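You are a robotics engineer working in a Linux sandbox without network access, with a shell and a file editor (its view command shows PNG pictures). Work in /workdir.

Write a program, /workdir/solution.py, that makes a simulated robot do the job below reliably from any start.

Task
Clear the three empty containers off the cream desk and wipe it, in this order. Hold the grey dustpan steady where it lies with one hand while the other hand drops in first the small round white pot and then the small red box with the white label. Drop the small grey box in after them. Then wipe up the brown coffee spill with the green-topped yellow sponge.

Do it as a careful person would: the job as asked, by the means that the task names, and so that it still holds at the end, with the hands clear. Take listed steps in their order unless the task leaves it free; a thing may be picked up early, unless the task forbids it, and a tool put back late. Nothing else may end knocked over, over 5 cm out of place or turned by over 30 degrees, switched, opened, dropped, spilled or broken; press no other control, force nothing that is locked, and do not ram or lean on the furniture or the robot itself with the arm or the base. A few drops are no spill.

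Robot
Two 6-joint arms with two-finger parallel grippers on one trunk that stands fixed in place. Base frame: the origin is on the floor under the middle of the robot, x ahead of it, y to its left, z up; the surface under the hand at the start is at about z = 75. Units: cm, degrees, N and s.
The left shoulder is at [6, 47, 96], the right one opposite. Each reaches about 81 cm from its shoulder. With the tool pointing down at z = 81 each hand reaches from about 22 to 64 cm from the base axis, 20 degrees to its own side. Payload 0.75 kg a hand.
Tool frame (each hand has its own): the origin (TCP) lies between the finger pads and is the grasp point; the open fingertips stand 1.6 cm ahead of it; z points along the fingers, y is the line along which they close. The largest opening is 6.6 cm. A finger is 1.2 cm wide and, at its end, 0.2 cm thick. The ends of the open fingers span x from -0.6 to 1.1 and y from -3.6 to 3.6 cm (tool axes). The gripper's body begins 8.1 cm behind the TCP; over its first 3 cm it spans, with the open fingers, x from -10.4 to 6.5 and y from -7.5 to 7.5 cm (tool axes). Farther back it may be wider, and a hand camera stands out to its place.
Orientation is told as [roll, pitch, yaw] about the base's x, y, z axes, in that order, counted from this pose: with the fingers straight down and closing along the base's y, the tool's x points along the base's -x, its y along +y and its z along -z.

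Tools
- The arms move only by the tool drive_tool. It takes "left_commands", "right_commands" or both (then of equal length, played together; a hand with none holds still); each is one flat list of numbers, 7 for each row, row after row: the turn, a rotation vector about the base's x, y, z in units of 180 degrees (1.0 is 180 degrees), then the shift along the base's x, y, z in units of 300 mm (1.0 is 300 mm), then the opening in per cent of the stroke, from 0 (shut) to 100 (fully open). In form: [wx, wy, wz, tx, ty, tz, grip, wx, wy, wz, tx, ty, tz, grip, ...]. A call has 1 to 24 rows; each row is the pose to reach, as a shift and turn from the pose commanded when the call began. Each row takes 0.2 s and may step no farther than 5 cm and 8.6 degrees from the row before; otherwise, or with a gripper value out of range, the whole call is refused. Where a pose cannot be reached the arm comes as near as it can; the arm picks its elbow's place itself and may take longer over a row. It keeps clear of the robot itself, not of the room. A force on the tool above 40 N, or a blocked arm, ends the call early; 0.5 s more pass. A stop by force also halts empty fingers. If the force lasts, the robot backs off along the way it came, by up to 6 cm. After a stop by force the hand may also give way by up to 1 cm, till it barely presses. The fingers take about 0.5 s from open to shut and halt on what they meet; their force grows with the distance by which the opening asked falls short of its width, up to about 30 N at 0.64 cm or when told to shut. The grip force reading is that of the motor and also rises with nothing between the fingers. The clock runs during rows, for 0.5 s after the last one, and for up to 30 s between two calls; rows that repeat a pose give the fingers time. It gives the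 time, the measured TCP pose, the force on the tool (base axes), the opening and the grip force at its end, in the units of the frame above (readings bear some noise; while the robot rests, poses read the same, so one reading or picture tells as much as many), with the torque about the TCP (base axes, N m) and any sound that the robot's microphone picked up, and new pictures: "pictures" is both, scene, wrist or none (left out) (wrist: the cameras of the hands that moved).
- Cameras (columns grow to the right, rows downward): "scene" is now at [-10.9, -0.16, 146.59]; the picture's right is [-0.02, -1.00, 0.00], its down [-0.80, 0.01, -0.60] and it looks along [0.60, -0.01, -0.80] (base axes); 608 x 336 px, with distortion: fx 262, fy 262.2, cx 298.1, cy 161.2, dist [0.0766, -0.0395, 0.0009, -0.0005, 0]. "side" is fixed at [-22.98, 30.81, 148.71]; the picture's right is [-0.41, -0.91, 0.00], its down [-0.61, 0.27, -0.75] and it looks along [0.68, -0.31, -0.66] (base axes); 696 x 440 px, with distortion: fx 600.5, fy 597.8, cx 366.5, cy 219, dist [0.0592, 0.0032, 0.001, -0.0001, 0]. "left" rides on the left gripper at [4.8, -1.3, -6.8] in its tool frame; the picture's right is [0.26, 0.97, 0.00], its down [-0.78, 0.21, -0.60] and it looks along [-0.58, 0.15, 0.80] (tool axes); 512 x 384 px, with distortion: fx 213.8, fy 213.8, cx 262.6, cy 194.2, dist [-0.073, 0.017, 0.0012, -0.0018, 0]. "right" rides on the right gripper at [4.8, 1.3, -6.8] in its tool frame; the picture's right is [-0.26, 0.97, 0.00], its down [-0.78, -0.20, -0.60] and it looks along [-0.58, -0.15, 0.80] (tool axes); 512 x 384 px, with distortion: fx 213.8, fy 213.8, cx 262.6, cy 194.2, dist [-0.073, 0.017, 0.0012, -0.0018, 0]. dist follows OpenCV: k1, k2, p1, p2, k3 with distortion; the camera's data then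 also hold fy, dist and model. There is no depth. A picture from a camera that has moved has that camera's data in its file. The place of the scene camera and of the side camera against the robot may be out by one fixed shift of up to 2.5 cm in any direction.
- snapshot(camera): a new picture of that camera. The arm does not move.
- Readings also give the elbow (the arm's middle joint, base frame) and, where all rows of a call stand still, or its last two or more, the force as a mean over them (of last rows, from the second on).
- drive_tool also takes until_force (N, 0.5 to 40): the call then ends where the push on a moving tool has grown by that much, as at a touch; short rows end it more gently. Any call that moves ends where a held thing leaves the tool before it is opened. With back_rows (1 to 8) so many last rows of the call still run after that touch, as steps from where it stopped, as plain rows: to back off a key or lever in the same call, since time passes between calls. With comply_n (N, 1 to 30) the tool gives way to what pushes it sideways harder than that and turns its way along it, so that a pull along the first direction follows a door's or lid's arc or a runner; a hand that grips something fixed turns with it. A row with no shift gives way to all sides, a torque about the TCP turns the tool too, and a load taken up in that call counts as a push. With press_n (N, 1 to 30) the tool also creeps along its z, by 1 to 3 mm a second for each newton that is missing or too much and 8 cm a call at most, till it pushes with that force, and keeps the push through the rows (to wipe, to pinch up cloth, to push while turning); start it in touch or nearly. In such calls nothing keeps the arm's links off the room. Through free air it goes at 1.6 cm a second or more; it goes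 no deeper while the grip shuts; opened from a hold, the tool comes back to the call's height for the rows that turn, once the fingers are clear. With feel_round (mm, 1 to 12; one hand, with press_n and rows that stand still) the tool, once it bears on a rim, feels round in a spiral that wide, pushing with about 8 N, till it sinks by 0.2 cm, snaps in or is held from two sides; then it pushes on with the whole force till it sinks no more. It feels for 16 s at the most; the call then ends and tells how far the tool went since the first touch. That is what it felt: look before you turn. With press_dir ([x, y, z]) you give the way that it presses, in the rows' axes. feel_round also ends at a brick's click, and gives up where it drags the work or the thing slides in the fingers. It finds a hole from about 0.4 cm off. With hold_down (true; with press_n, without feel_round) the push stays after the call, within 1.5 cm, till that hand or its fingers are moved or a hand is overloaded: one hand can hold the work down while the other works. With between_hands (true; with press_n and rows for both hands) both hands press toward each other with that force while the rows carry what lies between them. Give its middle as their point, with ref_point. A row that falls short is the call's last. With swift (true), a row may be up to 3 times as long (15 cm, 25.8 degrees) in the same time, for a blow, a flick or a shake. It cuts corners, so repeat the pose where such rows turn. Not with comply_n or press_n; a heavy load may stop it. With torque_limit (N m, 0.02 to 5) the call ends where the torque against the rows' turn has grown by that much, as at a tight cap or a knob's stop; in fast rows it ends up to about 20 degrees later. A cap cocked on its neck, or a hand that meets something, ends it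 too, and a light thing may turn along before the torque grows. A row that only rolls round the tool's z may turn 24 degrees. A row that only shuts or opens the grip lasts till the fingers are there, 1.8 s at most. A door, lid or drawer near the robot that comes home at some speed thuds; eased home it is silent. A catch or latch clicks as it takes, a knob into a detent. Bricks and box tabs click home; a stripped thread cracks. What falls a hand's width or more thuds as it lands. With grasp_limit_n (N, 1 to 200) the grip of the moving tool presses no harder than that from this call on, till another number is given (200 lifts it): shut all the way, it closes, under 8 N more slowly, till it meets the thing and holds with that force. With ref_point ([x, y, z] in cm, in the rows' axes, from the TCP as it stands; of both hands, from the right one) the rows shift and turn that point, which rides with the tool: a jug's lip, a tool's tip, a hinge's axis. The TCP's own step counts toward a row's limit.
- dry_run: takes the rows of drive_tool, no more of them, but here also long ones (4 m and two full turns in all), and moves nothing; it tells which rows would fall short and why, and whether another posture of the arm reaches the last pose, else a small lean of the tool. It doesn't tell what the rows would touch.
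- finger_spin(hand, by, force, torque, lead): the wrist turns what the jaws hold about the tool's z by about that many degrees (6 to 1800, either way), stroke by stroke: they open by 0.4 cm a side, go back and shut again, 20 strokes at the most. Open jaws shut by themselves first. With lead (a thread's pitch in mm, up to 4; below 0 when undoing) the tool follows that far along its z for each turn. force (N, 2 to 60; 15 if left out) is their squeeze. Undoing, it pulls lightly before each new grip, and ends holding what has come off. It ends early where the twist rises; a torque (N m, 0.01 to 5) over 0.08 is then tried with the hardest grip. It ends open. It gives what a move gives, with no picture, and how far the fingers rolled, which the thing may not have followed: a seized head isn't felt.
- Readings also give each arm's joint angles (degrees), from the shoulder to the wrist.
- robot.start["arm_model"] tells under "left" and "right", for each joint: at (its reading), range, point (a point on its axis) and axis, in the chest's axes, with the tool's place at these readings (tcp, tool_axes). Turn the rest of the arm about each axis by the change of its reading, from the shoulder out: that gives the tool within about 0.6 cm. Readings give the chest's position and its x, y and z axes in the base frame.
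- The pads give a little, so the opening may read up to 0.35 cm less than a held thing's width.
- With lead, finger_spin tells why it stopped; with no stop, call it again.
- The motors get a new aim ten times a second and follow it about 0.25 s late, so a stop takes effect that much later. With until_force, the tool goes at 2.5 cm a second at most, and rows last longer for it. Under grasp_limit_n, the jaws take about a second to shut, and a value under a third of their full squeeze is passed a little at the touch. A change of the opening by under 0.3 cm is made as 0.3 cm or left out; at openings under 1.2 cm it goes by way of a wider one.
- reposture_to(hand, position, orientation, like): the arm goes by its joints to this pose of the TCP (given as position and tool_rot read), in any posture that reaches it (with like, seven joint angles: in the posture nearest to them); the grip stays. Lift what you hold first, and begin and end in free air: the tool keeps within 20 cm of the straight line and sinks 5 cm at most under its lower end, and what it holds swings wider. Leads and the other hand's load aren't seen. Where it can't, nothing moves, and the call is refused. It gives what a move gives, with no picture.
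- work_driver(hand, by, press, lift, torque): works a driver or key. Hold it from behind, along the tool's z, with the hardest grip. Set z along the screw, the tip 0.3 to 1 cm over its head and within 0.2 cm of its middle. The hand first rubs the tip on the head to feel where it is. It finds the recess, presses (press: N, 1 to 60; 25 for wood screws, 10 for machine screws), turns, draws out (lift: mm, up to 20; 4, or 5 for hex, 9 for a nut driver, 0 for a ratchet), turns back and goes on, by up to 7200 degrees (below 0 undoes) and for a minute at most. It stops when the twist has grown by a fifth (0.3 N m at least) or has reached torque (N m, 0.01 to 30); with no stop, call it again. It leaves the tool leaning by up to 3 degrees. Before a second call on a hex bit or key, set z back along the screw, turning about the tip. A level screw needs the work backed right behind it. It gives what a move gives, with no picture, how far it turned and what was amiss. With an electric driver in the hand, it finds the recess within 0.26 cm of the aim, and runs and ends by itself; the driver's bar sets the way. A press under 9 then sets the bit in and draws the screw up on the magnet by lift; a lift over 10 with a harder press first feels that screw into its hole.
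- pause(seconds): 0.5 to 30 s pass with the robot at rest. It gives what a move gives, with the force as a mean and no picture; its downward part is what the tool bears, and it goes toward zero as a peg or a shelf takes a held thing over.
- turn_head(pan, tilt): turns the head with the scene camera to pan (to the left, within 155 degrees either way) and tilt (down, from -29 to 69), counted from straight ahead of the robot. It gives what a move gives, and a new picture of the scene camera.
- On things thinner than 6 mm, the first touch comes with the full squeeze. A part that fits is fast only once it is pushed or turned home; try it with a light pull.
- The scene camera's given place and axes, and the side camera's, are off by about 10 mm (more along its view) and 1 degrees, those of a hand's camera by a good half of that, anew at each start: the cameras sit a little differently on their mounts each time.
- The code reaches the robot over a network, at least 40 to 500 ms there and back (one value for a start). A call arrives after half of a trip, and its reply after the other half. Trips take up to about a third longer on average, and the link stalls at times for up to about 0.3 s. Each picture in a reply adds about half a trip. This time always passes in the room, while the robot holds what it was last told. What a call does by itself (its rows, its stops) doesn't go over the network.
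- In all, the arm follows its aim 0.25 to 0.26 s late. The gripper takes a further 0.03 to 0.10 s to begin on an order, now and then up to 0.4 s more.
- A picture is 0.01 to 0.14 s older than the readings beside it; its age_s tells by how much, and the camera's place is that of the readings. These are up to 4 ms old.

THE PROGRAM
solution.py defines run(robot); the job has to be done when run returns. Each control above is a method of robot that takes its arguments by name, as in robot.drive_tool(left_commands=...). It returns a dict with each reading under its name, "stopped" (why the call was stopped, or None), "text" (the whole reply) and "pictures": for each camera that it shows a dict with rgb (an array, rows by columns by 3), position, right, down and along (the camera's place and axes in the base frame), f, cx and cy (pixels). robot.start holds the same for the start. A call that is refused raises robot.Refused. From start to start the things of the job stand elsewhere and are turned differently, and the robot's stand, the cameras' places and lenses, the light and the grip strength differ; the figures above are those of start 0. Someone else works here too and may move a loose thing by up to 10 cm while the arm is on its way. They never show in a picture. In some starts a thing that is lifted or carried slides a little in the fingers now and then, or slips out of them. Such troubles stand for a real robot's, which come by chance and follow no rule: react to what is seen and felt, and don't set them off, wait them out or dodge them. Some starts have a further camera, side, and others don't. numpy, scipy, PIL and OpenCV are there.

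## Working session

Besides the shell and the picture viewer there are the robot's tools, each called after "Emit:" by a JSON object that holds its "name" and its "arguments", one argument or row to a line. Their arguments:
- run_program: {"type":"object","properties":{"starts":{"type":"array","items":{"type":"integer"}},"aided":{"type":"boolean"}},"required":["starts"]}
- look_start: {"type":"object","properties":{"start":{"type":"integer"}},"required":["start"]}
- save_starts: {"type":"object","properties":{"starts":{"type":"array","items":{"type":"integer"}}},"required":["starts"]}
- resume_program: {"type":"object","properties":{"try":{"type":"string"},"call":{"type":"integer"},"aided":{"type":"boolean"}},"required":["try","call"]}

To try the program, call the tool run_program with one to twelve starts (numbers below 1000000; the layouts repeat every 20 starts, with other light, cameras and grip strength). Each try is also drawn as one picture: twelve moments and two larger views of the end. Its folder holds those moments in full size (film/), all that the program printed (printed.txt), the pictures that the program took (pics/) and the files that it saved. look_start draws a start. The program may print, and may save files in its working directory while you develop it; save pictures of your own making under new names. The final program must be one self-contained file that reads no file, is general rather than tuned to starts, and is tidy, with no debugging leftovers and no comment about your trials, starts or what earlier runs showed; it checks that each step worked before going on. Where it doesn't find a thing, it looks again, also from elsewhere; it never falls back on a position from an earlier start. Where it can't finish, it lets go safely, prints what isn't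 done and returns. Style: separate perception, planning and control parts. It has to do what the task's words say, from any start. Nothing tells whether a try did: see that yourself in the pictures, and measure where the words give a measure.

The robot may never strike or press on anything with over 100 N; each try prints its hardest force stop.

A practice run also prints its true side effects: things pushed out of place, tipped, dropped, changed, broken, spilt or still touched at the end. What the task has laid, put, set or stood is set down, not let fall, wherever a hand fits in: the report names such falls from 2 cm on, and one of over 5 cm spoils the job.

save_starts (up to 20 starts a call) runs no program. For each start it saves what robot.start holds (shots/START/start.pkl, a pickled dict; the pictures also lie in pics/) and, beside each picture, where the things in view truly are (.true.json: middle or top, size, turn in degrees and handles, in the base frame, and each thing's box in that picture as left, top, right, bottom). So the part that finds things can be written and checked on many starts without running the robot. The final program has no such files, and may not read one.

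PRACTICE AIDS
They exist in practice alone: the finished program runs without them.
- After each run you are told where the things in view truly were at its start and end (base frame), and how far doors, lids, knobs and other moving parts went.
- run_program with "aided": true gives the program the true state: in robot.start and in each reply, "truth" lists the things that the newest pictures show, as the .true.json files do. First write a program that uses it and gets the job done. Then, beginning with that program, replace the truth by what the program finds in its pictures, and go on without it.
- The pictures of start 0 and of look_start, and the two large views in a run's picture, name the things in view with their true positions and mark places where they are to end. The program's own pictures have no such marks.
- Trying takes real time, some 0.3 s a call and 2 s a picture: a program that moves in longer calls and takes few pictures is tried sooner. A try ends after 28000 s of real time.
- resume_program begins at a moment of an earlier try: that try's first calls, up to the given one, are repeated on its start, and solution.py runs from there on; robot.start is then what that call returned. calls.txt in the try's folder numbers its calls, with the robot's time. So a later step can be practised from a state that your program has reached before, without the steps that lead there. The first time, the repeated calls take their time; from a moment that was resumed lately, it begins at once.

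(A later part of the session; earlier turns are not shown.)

View /workdir/view/a.png

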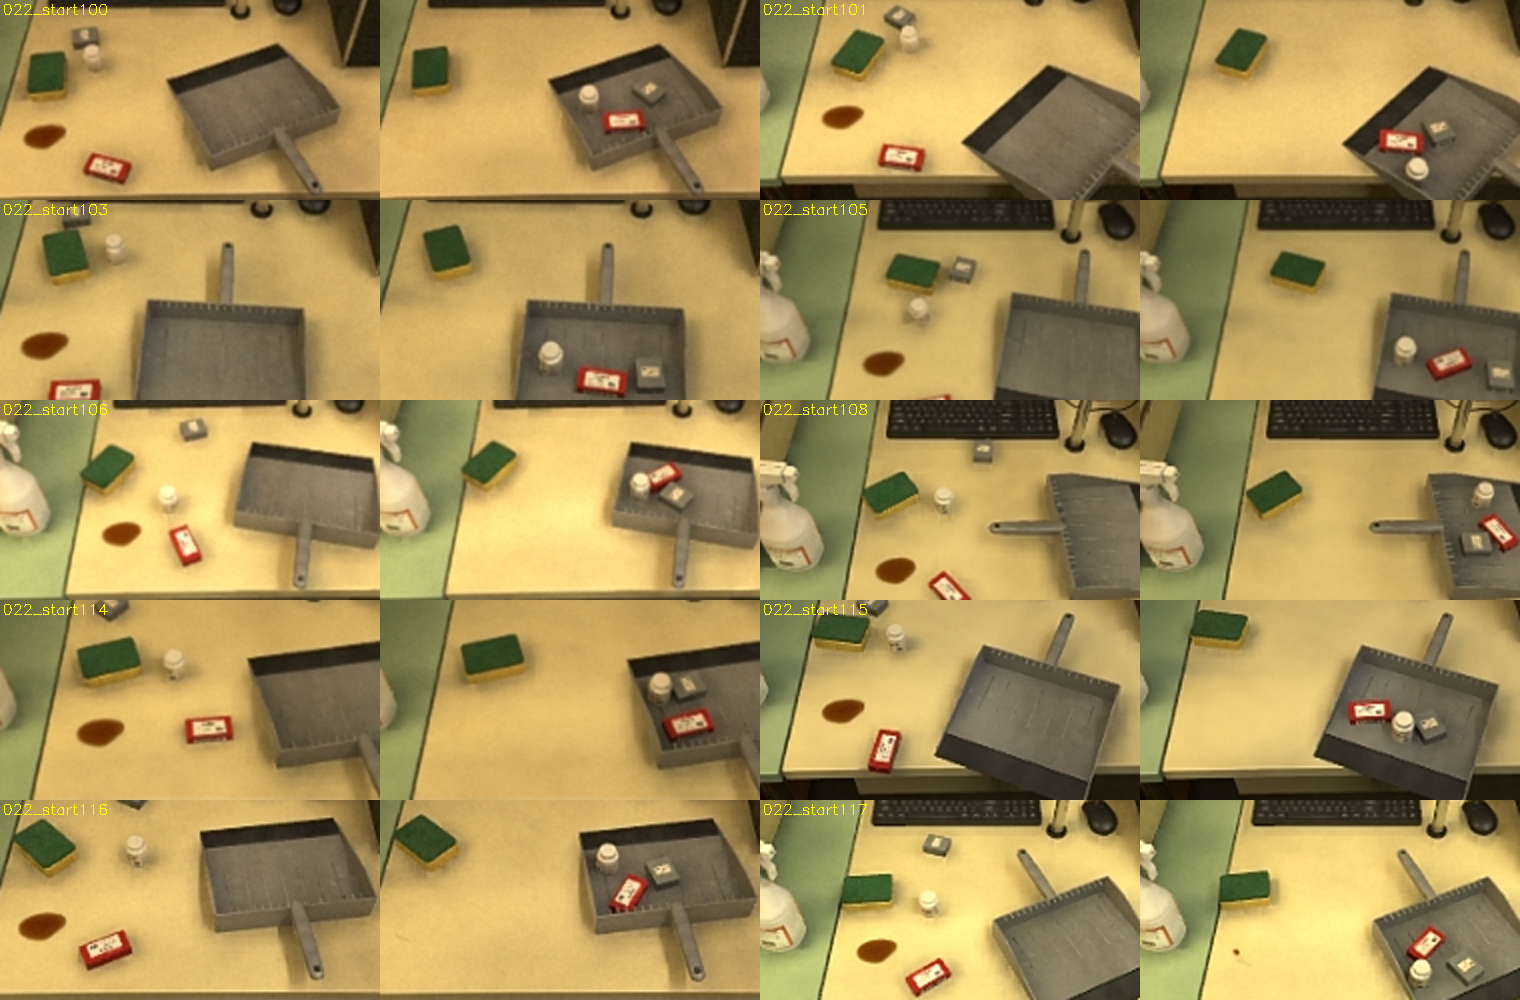

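View /workdir/runs/022_start117/film.png

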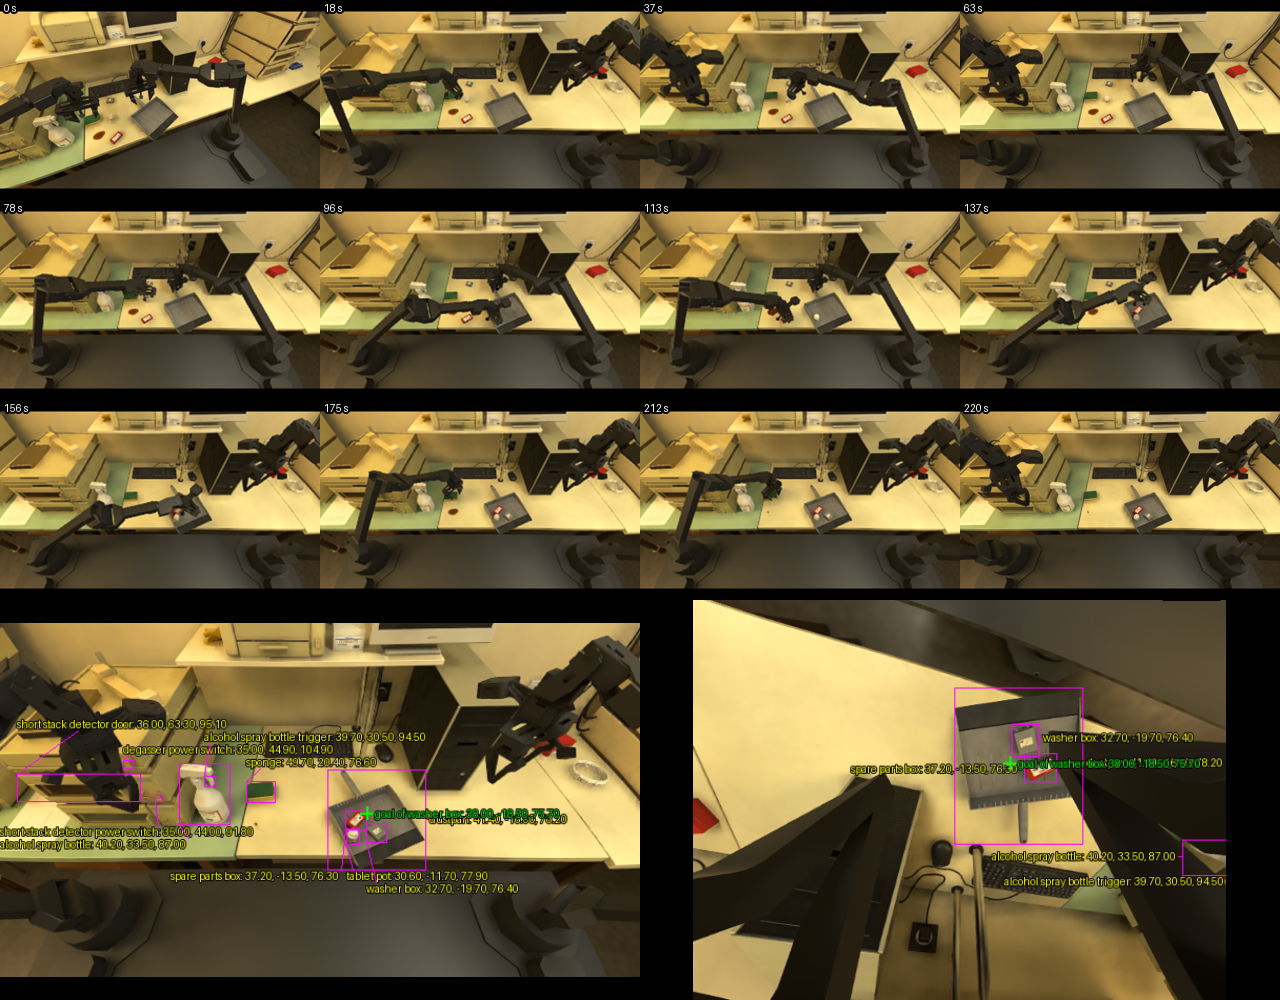

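```bash
cd /workdir; ls runs/022_start117/pics | grep png | tr '\n' ' '; echo; tail -50 runs/022_start117/calls.txt | tr '\n' ';'; echo; grep -n "^def \|^class \|^    def " solution.py | sed -n '95,220p'
```

```text
000_left.png 000_right.png 000_scene.png 000_side.png 006_scene.png 008_left.png 011_left.png 013_left.png 016_left.png 020_right.png 022_right.png 024_right.png 027_right.png 029_scene.png 030_scene.png 033_right.png 034_scene.png 039_right.png 040_scene.png 049_left.png 055_left.png 074_left.png 075_scene.png 077_left.png 083_left.png 102_left.png 108_scene.png 110_left.png 116_left.png 125_scene.png 136_left.png 137_scene.png 139_left.png 144_left.png 172_scene.png 173_scene.png 
101 145.8 s drive_tool;102 146.6 s drive_tool;103 147.4 s drive_tool;104 149.3 s drive_tool;105 151.1 s drive_tool;106 155.7 s drive_tool;107 155.8 s snapshot;108 157.0 s drive_tool;109 158.0 s drive_tool;110 158.8 s drive_tool;111 159.7 s drive_tool;112 160.6 s drive_tool;113 161.4 s drive_tool;114 162.8 s drive_tool;115 164.6 s drive_tool;116 165.8 s drive_tool;117 165.8 s snapshot;118 166.0 s snapshot;119 170.5 s drive_tool;120 170.6 s snapshot;121 171.7 s drive_tool;122 172.4 s drive_tool;123 173.3 s drive_tool;124 174.1 s drive_tool;125 174.1 s snapshot;126 175.1 s drive_tool;127 175.9 s drive_tool;128 176.7 s drive_tool;129 177.4 s drive_tool;130 180.9 s drive_tool;131 182.4 s drive_tool;132 186.6 s drive_tool;133 187.4 s drive_tool;134 188.1 s drive_tool;135 188.9 s drive_tool;136 194.3 s drive_tool;137 199.6 s drive_tool;138 201.2 s drive_tool;139 202.6 s drive_tool;140 206.8 s drive_tool;141 207.6 s drive_tool;142 208.3 s drive_tool;143 209.1 s drive_tool;144 209.9 s drive_tool;145 212.3 s drive_tool;146 213.2 s drive_tool;147 214.8 s drive_tool;148 219.2 s drive_tool;149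 219.3 s snapshot;150 219.5 s snapshot;
765:    def alike(a, b):
768:    def support(sighting):
775:class Calibration:
785:    def __init__(self, shoulders):
791:    def true_tool(self, side, read, error=None):
797:    def as_read(self, side, tool):
801:    def camera(self, view, error=None):
808:    def adjust(self, sightings):
819:    def _pull(fit, rows):
824:    def _solve(self, sightings):
881:class World:
886:    def __init__(self):
895:    def area(self, near=(-1, -48), far=(43, 1)):
899:    def balance(self, view):
905:    def place(self, sighting):
912:    def is_in_pan(self, point):
916:    def masked(self, view, *spared):
924:    def search(self, view, name, around=None, reach=0.0):
944:    def search_pan(self, view, name):
957:    def search_desk(self, view, name):
963:    def lose(self, name, point):
970:    def widen_search(self, name):
976:    def find_unseen(self, *views):
990:    def settle(self, name, views):
1001:    def update(self, view):
1007:    def update_spill(self, view):
1019:    def close_up(self, view, name, expected):
1037:    def follow_pan(self, view):
1048:    def notice_moves(self, view):
1058:    def sightings_near_known_places(self, view, reach):
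1090:class ArmModel:
1107:    def __init__(self, side, start):
1119:    def _joints(self, tools):
1129:    def slack(self, tools):
1144:    def spheres(self, tools, opening, finger=FINGER):
1159:    def coordinates(self, tools):
1166:    def poses(self, coordinates):
1171:    def strain(self, tools):
1177:def sphere_gaps(centres, radii, other_centres, other_radii):
1183:def crowding(gaps, comfortable=2.0):
1189:class Solid:
1197:    def spanning(frame, xs, ys, zs, margin, rounding=0.0):
1202:    def distance(self, points):
1207:    def gaps(self, centres, radii):
1217:def solids_of(name, shape, frame):
1237:def underside(shape):
1246:class Space:
1252:    def __init__(self, arm, calibration, solids, other_arm=None):
1255:    def slack(self, tools):
1258:    def cover(self, tools, opening, load=None):
1265:    def gaps(self, tools, opening, load=None):
1279:    def costs(self, paths, opening, load=None):
1290:    def _way_through(self, corners, opening, load):
1306:    def route(self, start, goal, opening, load=None):
1329:class Grasp:
1338:    def entering(tools, squared, width, opening, cost, back=None):
1344:    def __getitem__(self, index):
1347:    def __len__(self):
1351:def now_and_then(rng, count, chance, high, low=None):
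1356:def container_grasps(shape, rng, count=3000):
1370:    def tool(yaw_turned, leaning, sideways, spread):
1382:def handle_grasps():
1390:def sponge_grasps(shape, bite=2.6):
1402:class Transfer:
1408:    def __getitem__(self, index):
1411:    def __len__(self):
1414:    def release(self, pan):
1419:class Plan:
1428:class Planner:
1431:    def __init__(self, arms, calibration, world):
1435:    def space(self, side, other_tool=None, without=()):
1450:    def parking(self, side):
1455:    def viewpoint(space, point, distance, twist=0.0):
1467:    def rated(space, thing, grasps, lift=CARRY_LIFT):
1474:    def transfers(self, side, other_tool, name, count=3000):
1506:    def _stacking(self, solid, name, ways):
1512:    def _release_cover(self, side, name, ways, lift=0.0):
1517:    def _clashes(self, side, name, ways, later_name, later_ways):
1527:    def _ways_with_room_for_last(self, picker, names):
1546:    def with_pan_held(self, names, holding=None):
1579:    def with_either_hand(self, name):
1584:    def sponge_plan(self):
1595:    def strokes(self, space, held, stain, level):
1624:class Setback(Exception):
1628:class Link:
1633:    def __init__(self, robot):
1638:    def read(self, side):
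1642:    def picture(self, camera):
1645:    def head_picture(self, pan, tilt):
1648:    def drive(self, side, poses, **options):
1666:    def _call(self, side, rows, options):
1683:class Load:
1690:class Hand:
1700:    def __init__(self, side, link, calibration):
1705:    def tool(self):
1709:    def opening(self):
1713:    def lag(self):
1717:    def drive(self, poses, **options):
1733:    def travel(self, route):
1737:    def raise_command(self, height):
1741:    def rise(self, height):
1744:    def follow(self, start, goals):
1750:    def step(self, goal):
1755:    def descend(self, start, goal, early_touch=0.0, tries=3):
1770:    def set_opening(self, opening):
1775:    def grip(self, load):
1780:    def let_go(self):
1785:    def holds(self):
1791:    def check_grip(self):
1800:class Stuck(Exception):
1804:class Skills:
1807:    def __init__(self, robot):
1816:    def free_sides(self):
1819:    def space(self, side):
1823:    def route(self, side, goal):
1828:    def go(self, side, goal):
1841:    def park(self, *sides):
1849:    def framed(self, view):
1863:    def view(self, source):
1867:    def look_at(self, side, point, distance, twist=0.0):
1875:    def views_of(self, *points):
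1889:    def check_pan(self):
1896:    def close_up(self, side, name, expected):
1911:    def take(self, side, name, grasp):
1922:    def set_down(self, side, tool, height, early_touch=1.5):
1929:    def withdraw(self, side):
```

```bash
cd /workdir; sed -n 1,110p solution.py
```

```text
"""Clear three containers into a dustpan that the other hand holds, then wipe up a spill.

Parts: geometry, perception, planning, control, and the job itself.
Units are cm and degrees, in the robot's base frame unless a name says otherwise.
"""
import copy
import itertools
import re
from dataclasses import dataclass, field, replace

import cv2
import numpy as np
from scipy.ndimage import map_coordinates
from scipy.optimize import least_squares
from scipy.spatial.distance import cdist
from scipy.spatial.transform import Rotation

# ======================================================================================
# Geometry
# ======================================================================================

DESK_Z = 75.0
UP = np.array([0.0, 0.0, 1.0])
FINGERS_DOWN = np.diag([-1.0, 1.0, -1.0])
FULL_OPENING = 6.6
TIP_AHEAD = 1.6                         # fingertips ahead of the TCP


def turn(axis, degrees):
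    """Rotation matrix (or a stack of them) about the x, y or z axis."""
    return Rotation.from_euler(axis, degrees, degrees=True).as_matrix()


def turn_by(vector):
    """Rotation matrix of a rotation vector in radians."""
    return cv2.Rodrigues(np.asarray(vector, float))[0]


def turn_between(start, end):
    """Rotation vector in radians that takes one orientation to another."""
    return Rotation.from_matrix(end @ start.T).as_rotvec()


def rotated(R, vectors):
    return (R @ np.asarray(vectors)[..., None])[..., 0]


def columns(*values):
    """Numbers, or arrays of them, as the parts of vectors."""
    return np.stack(np.broadcast_arrays(*values), axis=-1).astype(float)


def wrap(degrees, period=360.0):
    return (degrees + period / 2) % period - period / 2


def unit(vector):
    return vector / (np.linalg.norm(vector, axis=-1, keepdims=True) + 1e-9)


def heading(vector):
    return np.degrees(np.arctan2(vector[..., 1], vector[..., 0]))


def tool_axes(yaw, tilt=0.0, lean=0.0):
    """Fingers down, tipped towards the heading `yaw` by `tilt` and to its left by `lean`."""
    return turn("ZYX", columns(yaw, -tilt, lean)) @ FINGERS_DOWN


@dataclass(frozen=True)
class Pose:
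    """A frame, or a stack of frames: the origin, and the axes as the columns of a matrix."""
    p: np.ndarray
    R: np.ndarray

    @staticmethod
    def flat(x, y, yaw, z=DESK_Z):
        return Pose(np.array([x, y, z], float), turn_by([0.0, 0.0, np.radians(yaw)]))

    @staticmethod
    def small(vector):
        """A correction: a shift (3 numbers) and a rotation vector (3 numbers)."""
        return Pose(np.asarray(vector[:3], float), turn_by(vector[3:]))

    @staticmethod
    def stack(poses):
        """Poses, or equally long stacks of them, side by side along a new last axis."""
        return Pose(np.stack([pose.p for pose in poses], axis=-2), np.stack([pose.R for pose in poses], axis=-3))

    def __getitem__(self, index):
        return Pose(self.p[index], self.R[index])

    def __len__(self):
        return len(self.p)

    def __matmul__(self, other):
        return Pose(self.p + rotated(self.R, other.p), self.R @ other.R)

    def inverse(self):
        back = np.swapaxes(self.R, -1, -2)
        return Pose(-rotated(back, self.p), back)

    def outward(self, points):
        """Points of this frame in the base frame; a stack gives all of them for each frame."""
        origin = self.p if self.p.ndim == 1 else self.p[..., None, :]
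        return np.asarray(points) @ np.swapaxes(self.R, -1, -2) + origin

    def inward(self, points):
        """Points of the base frame in this frame."""
        return (np.asarray(points) - self.p) @ self.R
```

```bash
cd /workdir; grep -n -i "spill\|stain" solution.py; sed -n 1000,1020p solution.py; sed -n 1584,1622p solution.py
```

```text
1:"""Clear three containers into a dustpan that the other hand holds, then wipe up a spill.
702:def find_spill(view, low, high, least_width=1.25, least_area=5.0):
882:    """The things as last seen, the spill, and the desk's corner that places the furniture."""
892:        self.spill = None                       # its points as first seen
893:        self.stain = None                       # what is left of it
987:            if self.spill is None:
988:                self.spill = self.stain = find_spill(self.masked(view), *self.area((1, -45), (43, -1)))
1007:    def update_spill(self, view):
1008:        """Note what is left of the spill; false if the view doesn't show its place."""
1010:        if self.spill is None:
1013:        if view.shows(view.project(self.spill)).mean() < 0.9:
1015:        middle = self.spill.mean(axis=0)[:2]
1016:        self.stain = find_spill(view, middle - 9, middle + 9, least_width=0.75, least_area=0.3)
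1590:                strokes = self.strokes(space, grasp.held, self.world.spill, DESK_Z)
1595:    def strokes(self, space, held, stain, level):
1596:        """Tool poses that rub to and fro over a stain, on three arcs about the shoulder from near to far.
1600:        offsets = stain - space.arm.shoulder
1978:                ("wiping up the spill", self.wipe)]
2062:            world.spill = None
2160:    # ---- The spill ---------------------------------------------------------------------
2162:    def look_for_stain(self):
2163:        """Look at the spill's place until it is seen in full, and note what is left of it."""
2165:        for view in self.views_of(*([] if world.spill is None else [world.spill.mean(axis=0)])):
2166:            if world.update_spill(view):
2168:        raise Stuck("the spill can't be seen")
2170:    def scrub(self, side, stain):
2173:        strokes = self.planner.strokes(self.space(side), hand.load.grasp.held, stain, level)
2175:            raise Setback("the sponge can't be brought to the stain")
2189:        """Wipe until no stain shows, and put the sponge back."""
2193:            if world.spill is None or self.wipes and self.sponge_is_home():
2194:                self.look_for_stain()
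2195:            if world.stain is None and self.sponge_is_home():
2206:            if world.stain is not None:
2207:                self.scrub(side, world.stain)
2210:        raise Stuck("the stain stays")

    def update(self, view):
        if view.source == "scene" and PAN not in self.unseen:
            self.follow_pan(view)
        self.notice_moves(view)
        self.find_unseen(view)

    def update_spill(self, view):
        """Note what is left of the spill; false if the view doesn't show its place."""
        self.update(view)
        if self.spill is None:
            return False
        view = self.masked(view)
        if view.shows(view.project(self.spill)).mean() < 0.9:
            return False
        middle = self.spill.mean(axis=0)[:2]
        self.stain = find_spill(view, middle - 9, middle + 9, least_width=0.75, least_area=0.3)
        return True

    def close_up(self, view, name, expected):
        """A thing's pose, free in height, in a view from close by; None if it isn't where it is expected."""
    def sponge_plan(self):
        """The hand and the grasp for wiping, or None."""
        sponge, plans = self.world.things[SPONGE], []
        for side in SIDES:
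            space = self.space(side, self.parking(OTHER[side]), (SPONGE,))
            for grasp in self.rated(space, sponge, sponge_grasps(sponge.shape), SPONGE_LIFT):
                strokes = self.strokes(space, grasp.held, self.world.spill, DESK_Z)
                if strokes:
                    plans.append((grasp.cost - len(strokes) / 8, side, grasp))
        return min(plans, key=lambda plan: plan[0])[1:] if plans else None

    def strokes(self, space, held, stain, level):
        """Tool poses that rub to and fro over a stain, on three arcs about the shoulder from near to far.

        The sponge presses hardest between its middle and the fingers, so that is the part that follows the arcs.
        """
        offsets = stain - space.arm.shoulder
        distances, bearings = np.linalg.norm(offsets[:, :2], axis=1), heading(offsets)
        middle, spread = (distances.max() + distances.min()) / 2, max(np.ptp(distances) / 2 - 1.0, 1.0)
        per_cm = np.degrees(1 / middle)
        span = np.arange(bearings.min() - 4.5 * per_cm, bearings.max() + 4.5 * per_cm, per_cm)
        tool = held.inverse().shifted(held.inverse().p * [-0.5, -0.5, 0])
        load, strokes = held.outward(underside(self.world.things[SPONGE].shape)), []
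        for distance in middle + spread * np.array([-1.0, 0.0, 1.0]):
            places = space.arm.poses(columns(distance, span, level, 0, 0, 0)).p
            arc = Pose(places, turn("z", span - heading(-held.R[0]))) @ tool
            clear = np.isfinite(space.costs(Pose.stack([arc.shifted(SPONGE_LIFT * UP), arc]), 4.0, load))
            runs = [list(run) for free, run in itertools.groupby(range(len(arc)), clear.__getitem__) if free]
            lane = max(runs, key=len, default=[])
            if len(lane) >= 6:
                turns = [lane[k] for k in (len(lane) // 2, 0, -1, len(lane) // 2)]
                for start, end in zip(turns, turns[1:]):
                    strokes += arc[np.linspace(start, end, abs(end - start) // 2 + 2).round().astype(int)]
        return strokes


# ======================================================================================
# Control
# ======================================================================================
```

```bash
cd /workdir; sed -n 1800,2214p solution.py
```

```text
class Stuck(Exception):
    """The job can't go on."""


class Skills:
    """Looking, moving and gripping: perception, planning and control put together."""

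    def __init__(self, robot):
        self.link, self.world = Link(robot), World()
        self.arms = {side: ArmModel(side, robot.start) for side in SIDES}
        self.calibration = Calibration({side: arm.shoulder for side, arm in self.arms.items()})
        self.planner = Planner(self.arms, self.calibration, self.world)
        self.hands = {side: Hand(side, self.link, self.calibration) for side in SIDES}

    # ---- Moving ------------------------------------------------------------------------

    def free_sides(self):
        return [side for side in SIDES if self.hands[side].load is None]

    def space(self, side):
        load = self.hands[side].load
        return self.planner.space(side, self.hands[OTHER[side]].tool, () if load is None else (load.name,))

    def route(self, side, goal):
        hand = self.hands[side]
        rim = hand.load and hand.load.grasp.held.outward(underside(self.world.things[hand.load.name].shape))
        return self.space(side).route(hand.tool, goal, hand.opening, rim)

    def go(self, side, goal):
        """Travel to a pose in free air; if need be, the other hand makes room first."""
        route, other = self.route(side, goal), OTHER[side]
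        if route is None and self.hands[other].load is None:
            retreat = self.route(other, self.planner.parking(other))
            if retreat is not None:
                self.hands[other].travel(retreat)
                route = self.route(side, goal)
        if route is None:
            raise Setback(f"the {side} hand has no clear way")
        self.hands[side].travel(route)
        self.hands[side].check_grip()

    def park(self, *sides):
        for side in sides:
            parking = self.planner.parking(side)
            if np.linalg.norm(self.hands[side].tool.p - parking.p) > 4:
                self.go(side, parking)

    # ---- Looking -----------------------------------------------------------------------

    def framed(self, view):
        """A view with its camera where it truly is, and the robot and its load hidden."""
        view.camera, view.hidden = self.calibration.camera(view), np.zeros_like(view.hidden)
        for side, hand in self.hands.items():
            if side != view.source:
                view.hide_spheres(*self.arms[side].spheres(hand.tool, hand.opening))
            elif side in self.calibration.mounts:
                hide_fingers(view, self.calibration.mounts[side], hand.opening)
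            if hand.load is not None and hand.load.name != PAN:
                carried = hand.tool @ hand.load.grasp.held
                view.hide(carried.outward(self.world.things[hand.load.name].shape.body[0] * 1.2), 3)
        self.world.balance(view)
        return view

    def view(self, source):
        tool = None if source == "scene" else self.link.read(source)
        return self.framed(View(self.link.picture(source), source, tool))

    def look_at(self, side, point, distance, twist=0.0):
        """A hand camera's view of a point, or None if the hand can't get a view of it."""
        tool = self.planner.viewpoint(self.space(side), point, distance, twist)
        if tool is None or self.route(side, tool) is None:
            return None
        self.go(side, tool)
        return self.view(side)

    def views_of(self, *points):
        """Views from ever more places: from the head, then from the free hands over points and the desk."""
        yield self.view("scene")
        self.park(*self.free_sides())
        yield self.view("scene")
        spots = [np.r_[self.world.corner + (x, y), DESK_Z] for y in (-12, -32, -52) for x in (12, 32)]
        for point, twist in [*itertools.product(points, (0, -50, 50)), *itertools.product(spots, (0,))]:
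            for side in sorted(self.free_sides(), key=lambda s: abs(self.arms[s].shoulder[1] - point[1])):
                self.park(*(other for other in self.free_sides() if other != side))
                view = self.look_at(side, point, 18, twist)
                if view is not None:
                    yield view
                    break

    def check_pan(self):
        """Make sure with the head camera that the dustpan still lies where it did."""
        before = self.world.things[PAN].pose
        self.world.follow_pan(self.view("scene"))
        if PAN in self.world.unseen or not self.world.things[PAN].pose.is_near(before, 1.0, 4):
            raise Setback("the dustpan is not where it was")

    def close_up(self, side, name, expected):
        """A thing's pose as a hand near to it sees it, which takes up what is left of that hand's error."""
        view = self.view(side)
        if name == PAN:
            self.check_pan()
            return expected.shifted(handle_offset(view, expected) * expected.R[:, 1])
        found = self.world.close_up(view, name, expected)
        if found is None:
            self.world.unseen.add(name)
            self.world.update(view)
            raise Setback(f"the {name} is not where it was")
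        return found

    # ---- Gripping ----------------------------------------------------------------------

    def take(self, side, name, grasp):
        """Bring a hand round a thing, looking twice on the way, and grip it."""
        hand, pose, (far, near, grip) = self.hands[side], self.world.things[name].pose, grasp.path
        self.go(side, pose @ far)
        hand.set_opening(grasp.opening)
        pose = self.close_up(side, name, pose)
        hand.descend(pose @ far, pose @ near, early_touch=1.0)
        pose = self.close_up(side, name, pose)
        hand.descend(pose @ near, pose @ grip)
        hand.grip(Load(name, grasp, pose.shifted(((hand.tool @ grasp.held).p - pose.p) * UP)))

    def set_down(self, side, tool, height, early_touch=1.5):
        """From this height over a tool pose, lower the load, let it go and draw back."""
        hand = self.hands[side]
        hand.descend(tool.shifted(height * UP), tool, early_touch)
        hand.check_grip()
        self.withdraw(side)

    def withdraw(self, side):
        """Let go and rise. The sponge springs back to the fingers' width, so it is left the way it was entered."""
        hand = self.hands[side]
        load = hand.load
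        resting = hand.tool @ load.grasp.held
        if load.name in CONTAINERS and self.world.is_in_pan(resting.p):
            self.world.lose(load.name, resting.p)
        hand.let_go()
        if load.name == SPONGE:
            hand.follow(hand.tool, [resting @ load.grasp.path[1]])
        hand.rise(CARRY_LIFT)
        hand.set_opening(FULL_OPENING)

    def put_back(self, side, pose, height=CARRY_LIFT):
        tool = pose @ self.hands[side].load.grasp.held.inverse()
        self.go(side, tool.shifted(height * UP))
        self.set_down(side, tool, height)

    def recover(self):
        """After a setback: note what was lost, put back what is still carried, and get clear of the desk."""
        for side, hand in self.hands.items():
            if hand.load is not None and not hand.holds:
                self.world.lose(hand.load.name, (hand.tool @ hand.load.grasp.held).p)
                hand.load = None
                hand.set_opening(FULL_OPENING)
            if hand.load is not None and hand.load.name == PAN:
                continue
            if hand.tool.p[2] < DESK_Z + CARRY_LIFT + 2:
                hand.rise(DESK_Z + CARRY_LIFT + 3 - hand.tool.p[2])
            if hand.load is None:
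                hand.set_opening(FULL_OPENING)
            else:
                self.put_back(side, hand.load.origin)


class Job(Skills):
    """The steps of the job, each checked before the next."""

    ATTEMPTS = 8
    CALIBRATION_LOOKS = ((26, -40), (15, 0), (20, 35))      # distance and twist
    WIPE_HEIGHT, WIPE_DEEPER = 0.25, 0.25                   # the hand sinks a little as it begins to rub

    def __init__(self, robot):
        super().__init__(robot)
        self.sponge_home, self.wipes = None, 0

    def steps(self):
        return [("finding the things", self.survey),
                *((f"dropping in the {name}", lambda name=name: self.clear(name)) for name in CONTAINERS),
                ("wiping up the spill", self.wipe)]

    def run(self):
        steps = self.steps()
        for index, (_, step) in enumerate(steps):
            try:
                self.persist(step)
            except Stuck as reason:
                print(f"Not done: {', '.join(title for title, _ in steps[index:])} ({reason}).")
                break
        else:
            print("Done.")
        self.leave()

    def persist(self, step):
        for attempt in range(self.ATTEMPTS):
            try:
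                if attempt:
                    self.recover()
                return step()
            except Setback as setback:
                print(f"Setback: {setback}.")
        raise Stuck("too many setbacks")

    def unload(self):
        """Set down whatever is still carried, right where it is."""
        for side, hand in self.hands.items():
            if hand.load is not None and hand.load.name != PAN:
                height = (hand.tool @ hand.load.grasp.held).p[2] - DESK_Z
                self.set_down(side, hand.tool.shifted(-height * UP), height, early_touch=height)

    def leave(self):
        """End with the hands empty and clear."""
        for action in 2 * [self.recover, self.unload, self.release_pan, lambda: self.park(*SIDES)]:
            try:
                action()
            except Setback as setback:
                print(f"Setback: {setback}.")

    # ---- Finding the things ------------------------------------------------------------

    def survey(self):
        world = self.world
        for hand in self.hands.values():
            hand.rise(max(110 - hand.tool.p[2], 0.0))
        self.park(*SIDES)
        for pan, tilt in ((0, 52), (-10, 58), (12, 46)):
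            scene = self.framed(View(self.link.head_picture(pan, tilt)))
            world.corner = find_desk_corner(scene)
            if world.corner is not None:
                break
        else:
            raise Stuck("the desk can't be seen")
        world.update(scene)
        self.calibrate(scene)
        self.locate(PAN, *CONTAINERS, SPONGE)

    def calibrate(self, scene):
        """Look at the things with each hand from a few places, and make all the views agree."""
        world, views = self.world, [scene]
        small = [world.things[name].pose.p for name in (*CONTAINERS, SPONGE) if name in world.things]
        targets = {"left": np.mean(small, axis=0) if small else np.r_[world.corner + (20, -20), DESK_Z],
                   "right": (world.things[PAN].pose.outward([3, 0, 0]) if PAN in world.things
                             else np.r_[world.corner + (15, -42), DESK_Z])}
        for side in SIDES:
            looks = [self.look_at(side, targets[side], *look) for look in self.CALIBRATION_LOOKS]
            looks.append(self.look_at(side, targets[OTHER[side]], 18))
            looks = [view for view in looks if view is not None]
            if not looks:
                raise Setback(f"the {side} hand can't get a view of the desk")
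            self.calibration.mounts[side] = fit_mount(looks)
            views += looks
            self.park(side)
        for reach in (7.0, 2.0):
            views = [self.framed(view) for view in views]
            sightings = agreeing([s for view in views for s in world.sightings_near_known_places(view, reach)])
            if not sightings:
                raise Setback("nothing is seen on the desk")
            poses = self.calibration.adjust(sightings)
            for name, pose in poses.items():
                world.place(replace(world.things[name], pose=pose))
            scene = self.framed(scene)
            corner = find_desk_corner(scene)
            world.corner = world.corner if corner is None else corner
            world.spill = None
            world.unseen.add(BOTTLE)
            world.find_unseen(scene)
            confirmed = {sighting.name for sighting in sightings if sighting.view.source != "scene"}
            world.unseen |= {*CONTAINERS, SPONGE} - confirmed
            world.find_unseen(*(self.framed(view) for view in views))

    def look_for(self, *names):
        """Look from more and more places until it is known where these things are; returns those still missing."""
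        known = [self.world.things[name].pose.p for name in names[-1:] if name in self.world.things]
        for view in self.views_of(*known):
            self.world.update(view)
            if self.world.unseen.isdisjoint(names):
                break
        return sorted(self.world.unseen.intersection(names))

    def locate(self, *names):
        missing = self.look_for(*names)
        for name in missing:
            self.world.widen_search(name)
        missing = missing and self.look_for(*names)
        if missing:
            raise Stuck(f"the {' and the '.join(missing)} can't be found")

    # ---- The containers ----------------------------------------------------------------

    def holder(self):
        return next((side for side, hand in self.hands.items() if hand.load and hand.load.name == PAN), None)

    def hold_pan(self, side, grasp):
        self.take(side, PAN, grasp)
        self.hands[side].raise_command(0.5)

    def release_pan(self):
        side = self.holder()
        if side is not None:
            self.withdraw(side)
            self.park(side)

    def plan_for(self, name):
        if name == GREY_BOX:
            return self.planner.with_either_hand(name)
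        names = [other for other in (POT, RED_BOX) if other not in self.world.cleared | self.world.unseen]
        side = self.holder()
        if side is not None:
            plan = self.planner.with_pan_held(names, (side, self.hands[side].tool))
            if plan is not None:
                return plan
            self.release_pan()
        return self.planner.with_pan_held(names) or self.planner.with_pan_held(names[:1])

    def clear(self, name):
        """Get one container into the dustpan."""
        world = self.world
        if name == GREY_BOX:
            self.release_pan()
        self.locate(PAN, name)
        if name in world.cleared:
            return
        if name in world.tumbled:
            world.settle(name, list(itertools.islice(self.views_of(world.things[name].pose.p), 1, 5)))
        plan = self.plan_for(name)
        if plan is None:
            raise Stuck(f"no hand can bring the {name} to the dustpan")
        picker, other = plan.picker, OTHER[plan.picker]
        if plan.hold is not None and not plan.hold_late:
            self.park(picker)
            self.hold_pan(other, plan.hold)
        elif self.holder() is None:
            self.park(other)
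        pan = world.things[PAN].pose
        self.take(picker, name, plan.transfer.grasp)
        self.hands[picker].rise(CARRY_LIFT)
        self.go(picker, plan.transfer.release(pan).shifted(CARRY_LIFT * UP))
        if plan.hold_late:
            self.hold_pan(other, plan.hold)
        if self.holder() is None:
            self.check_pan()
        self.hands[other].check_grip()
        self.set_down(picker, plan.transfer.release(pan), CARRY_LIFT)
        self.check_cleared(picker, name, (pan @ plan.transfer.spot).p)

    def views_into_pan(self, side, spot):
        yield self.view(side)
        yield from filter(None, [self.look_at(side, spot, 16)])
        self.park(side)
        yield self.view("scene")

    def check_cleared(self, side, name, spot):
        """Make sure that a container that was let go over a spot lies in the dustpan."""
        world = self.world
        if not any(world.search_pan(view, name) for view in self.views_into_pan(side, spot)) and self.look_for(name):
            print(f"The {name} was let go in the dustpan and is nowhere else, but it can't be made out there.")
            world.unseen.discard(name)
            world.cleared.add(name)
        if name not in world.cleared:
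            raise Setback(f"the {name} has missed the dustpan")

    # ---- The spill ---------------------------------------------------------------------

    def look_for_stain(self):
        """Look at the spill's place until it is seen in full, and note what is left of it."""
        world = self.world
        for view in self.views_of(*([] if world.spill is None else [world.spill.mean(axis=0)])):
            if world.update_spill(view):
                return
        raise Stuck("the spill can't be seen")

    def scrub(self, side, stain):
        hand = self.hands[side]
        level = hand.load.origin.p[2] + self.WIPE_HEIGHT - self.WIPE_DEEPER * min(self.wipes, 4)
        strokes = self.planner.strokes(self.space(side), hand.load.grasp.held, stain, level)
        if not strokes:
            raise Setback("the sponge can't be brought to the stain")
        above = strokes[0].shifted(SPONGE_LIFT * UP)
        self.go(side, above)
        hand.descend(above, strokes[0], early_touch=1.0, tries=1)
        hand.follow(strokes[0], strokes)
        self.wipes += 1
        hand.rise(SPONGE_LIFT)
        hand.check_grip()

    def sponge_is_home(self):
        pose, home = self.world.things[SPONGE].pose, self.sponge_home
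        return home is None or np.linalg.norm((pose.p - home.p)[:2]) < 3.5 and abs(wrap(pose.yaw - home.yaw, 180)) < 22

    def wipe(self):
        """Wipe until no stain shows, and put the sponge back."""
        world = self.world
        for _ in range(self.ATTEMPTS + 1):
            self.locate(SPONGE)
            if world.spill is None or self.wipes and self.sponge_is_home():
                self.look_for_stain()
            if world.stain is None and self.sponge_is_home():
                return
            plan = self.planner.sponge_plan()
            if plan is None:
                raise Stuck("no hand can wipe with the sponge")
            side, grasp = plan
            self.park(OTHER[side])
            self.take(side, SPONGE, grasp)
            if self.sponge_home is None:
                self.sponge_home = self.hands[side].load.origin
            self.hands[side].rise(SPONGE_LIFT)
            if world.stain is not None:
                self.scrub(side, world.stain)
            self.put_back(side, self.sponge_home, SPONGE_LIFT + 1)
            self.park(side)
        raise Stuck("the stain stays")


def run(robot):
    Job(robot).run()
```

```bash
cd /workdir; sed -n 695,740p solution.py; cat > /tmp/zoom.py <<'E'
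import cv2,glob,json,numpy as np
rows=[]
for s,(cx,cy) in {117:(243,191),116:(213,179),114:(245,181),100:(217,183)}.items():
    fs=sorted(glob.glob(f'/workdir/runs/022_start{s}/pics/*scene.png')); row=[]
    for f in (fs[1],fs[-2],fs[-1]):
        im=cv2.imread(f)[cy-18:cy+18,cx-24:cx+24]; im=cv2.resize(im,None,fx=8,fy=8,interpolation=cv2.INTER_NEAREST)
        cv2.putText(im,f'{s} {f[-13:-4]}',(2,14),0,.5,(0,0,0),1); row.append(im)
    rows.append(np.hstack(row))
cv2.imwrite('/workdir/view/b.png',np.vstack(rows))
E
python /tmp/zoom.py
```

```text
    column = np.correlate((cream - green).sum(axis=0), step, "same")[8:-8].argmax() + 8
    if green[:, column:column + 16].mean() < 0.1:
        return None
    row = np.correlate(cream[:, max(column - 80, 0):column].mean(axis=1), -step, "same")[8:-8].argmax() + 8
    return top.points[row, column, :2] - top.cell / 2


def find_spill(view, low, high, least_width=1.25, least_area=5.0):
    """Points of the largest coffee-coloured patch within a rectangle of the desk, or None."""
    top = TopView(view, low, high, DESK_Z, 0.25)
    coffee = top.of(like_coffee(view.light, view.redness, view.blueness)) > 0.4
    brush = np.ones((round(least_width / top.cell),) * 2, np.uint8)
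    patches = cv2.morphologyEx(coffee.astype(np.uint8), cv2.MORPH_OPEN, brush)
    count, labels = cv2.connectedComponents(patches)
    if count < 2:
        return None
    points = top.points[labels == np.bincount(labels.ravel())[1:].argmax() + 1]
    return points if len(points) * top.cell ** 2 > least_area else None


# ---- Where the cameras and the hands truly are -----------------------------------------

FINGERTIP = np.array([[0.76, 3.34, TIP_AHEAD], [-0.26, 3.32, TIP_AHEAD]])
FINGER_EDGES = np.array([[0.19, 0.48, -1.0], [-0.33, 0.08, -1.0]])


def finger_outlines(opening):
    """For each finger, four points of the tool frame: up one edge, across the tip, down the other."""
    tip = FINGERTIP + [0, (opening - FULL_OPENING) / 2, 0]
    chain = np.array([tip[0] + 1.5 * FINGER_EDGES[0], tip[0], tip[1], tip[1] + 1.5 * FINGER_EDGES[1]])
    return chain, chain * [1, -1, 1]


def hide_fingers(view, mount, opening):
    for chain in finger_outlines(opening):
        pixels = view.project(chain, mount)
        edges = np.array([unit(pixels[0] - pixels[1]), unit(pixels[3] - pixels[2])])
        view.hide_pixels(np.vstack([pixels, pixels[[0, 3]] + 700 * edges]), 4)


def fit_mount(views):
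    """A hand camera's place in the tool frame, from the open fingertips' outline in its pictures."""
    view = views[0]
    told = view.tool.inverse() @ view.told
    brightest = np.max([v.brightness for v in views], axis=0)
    points, normals = [], []
```

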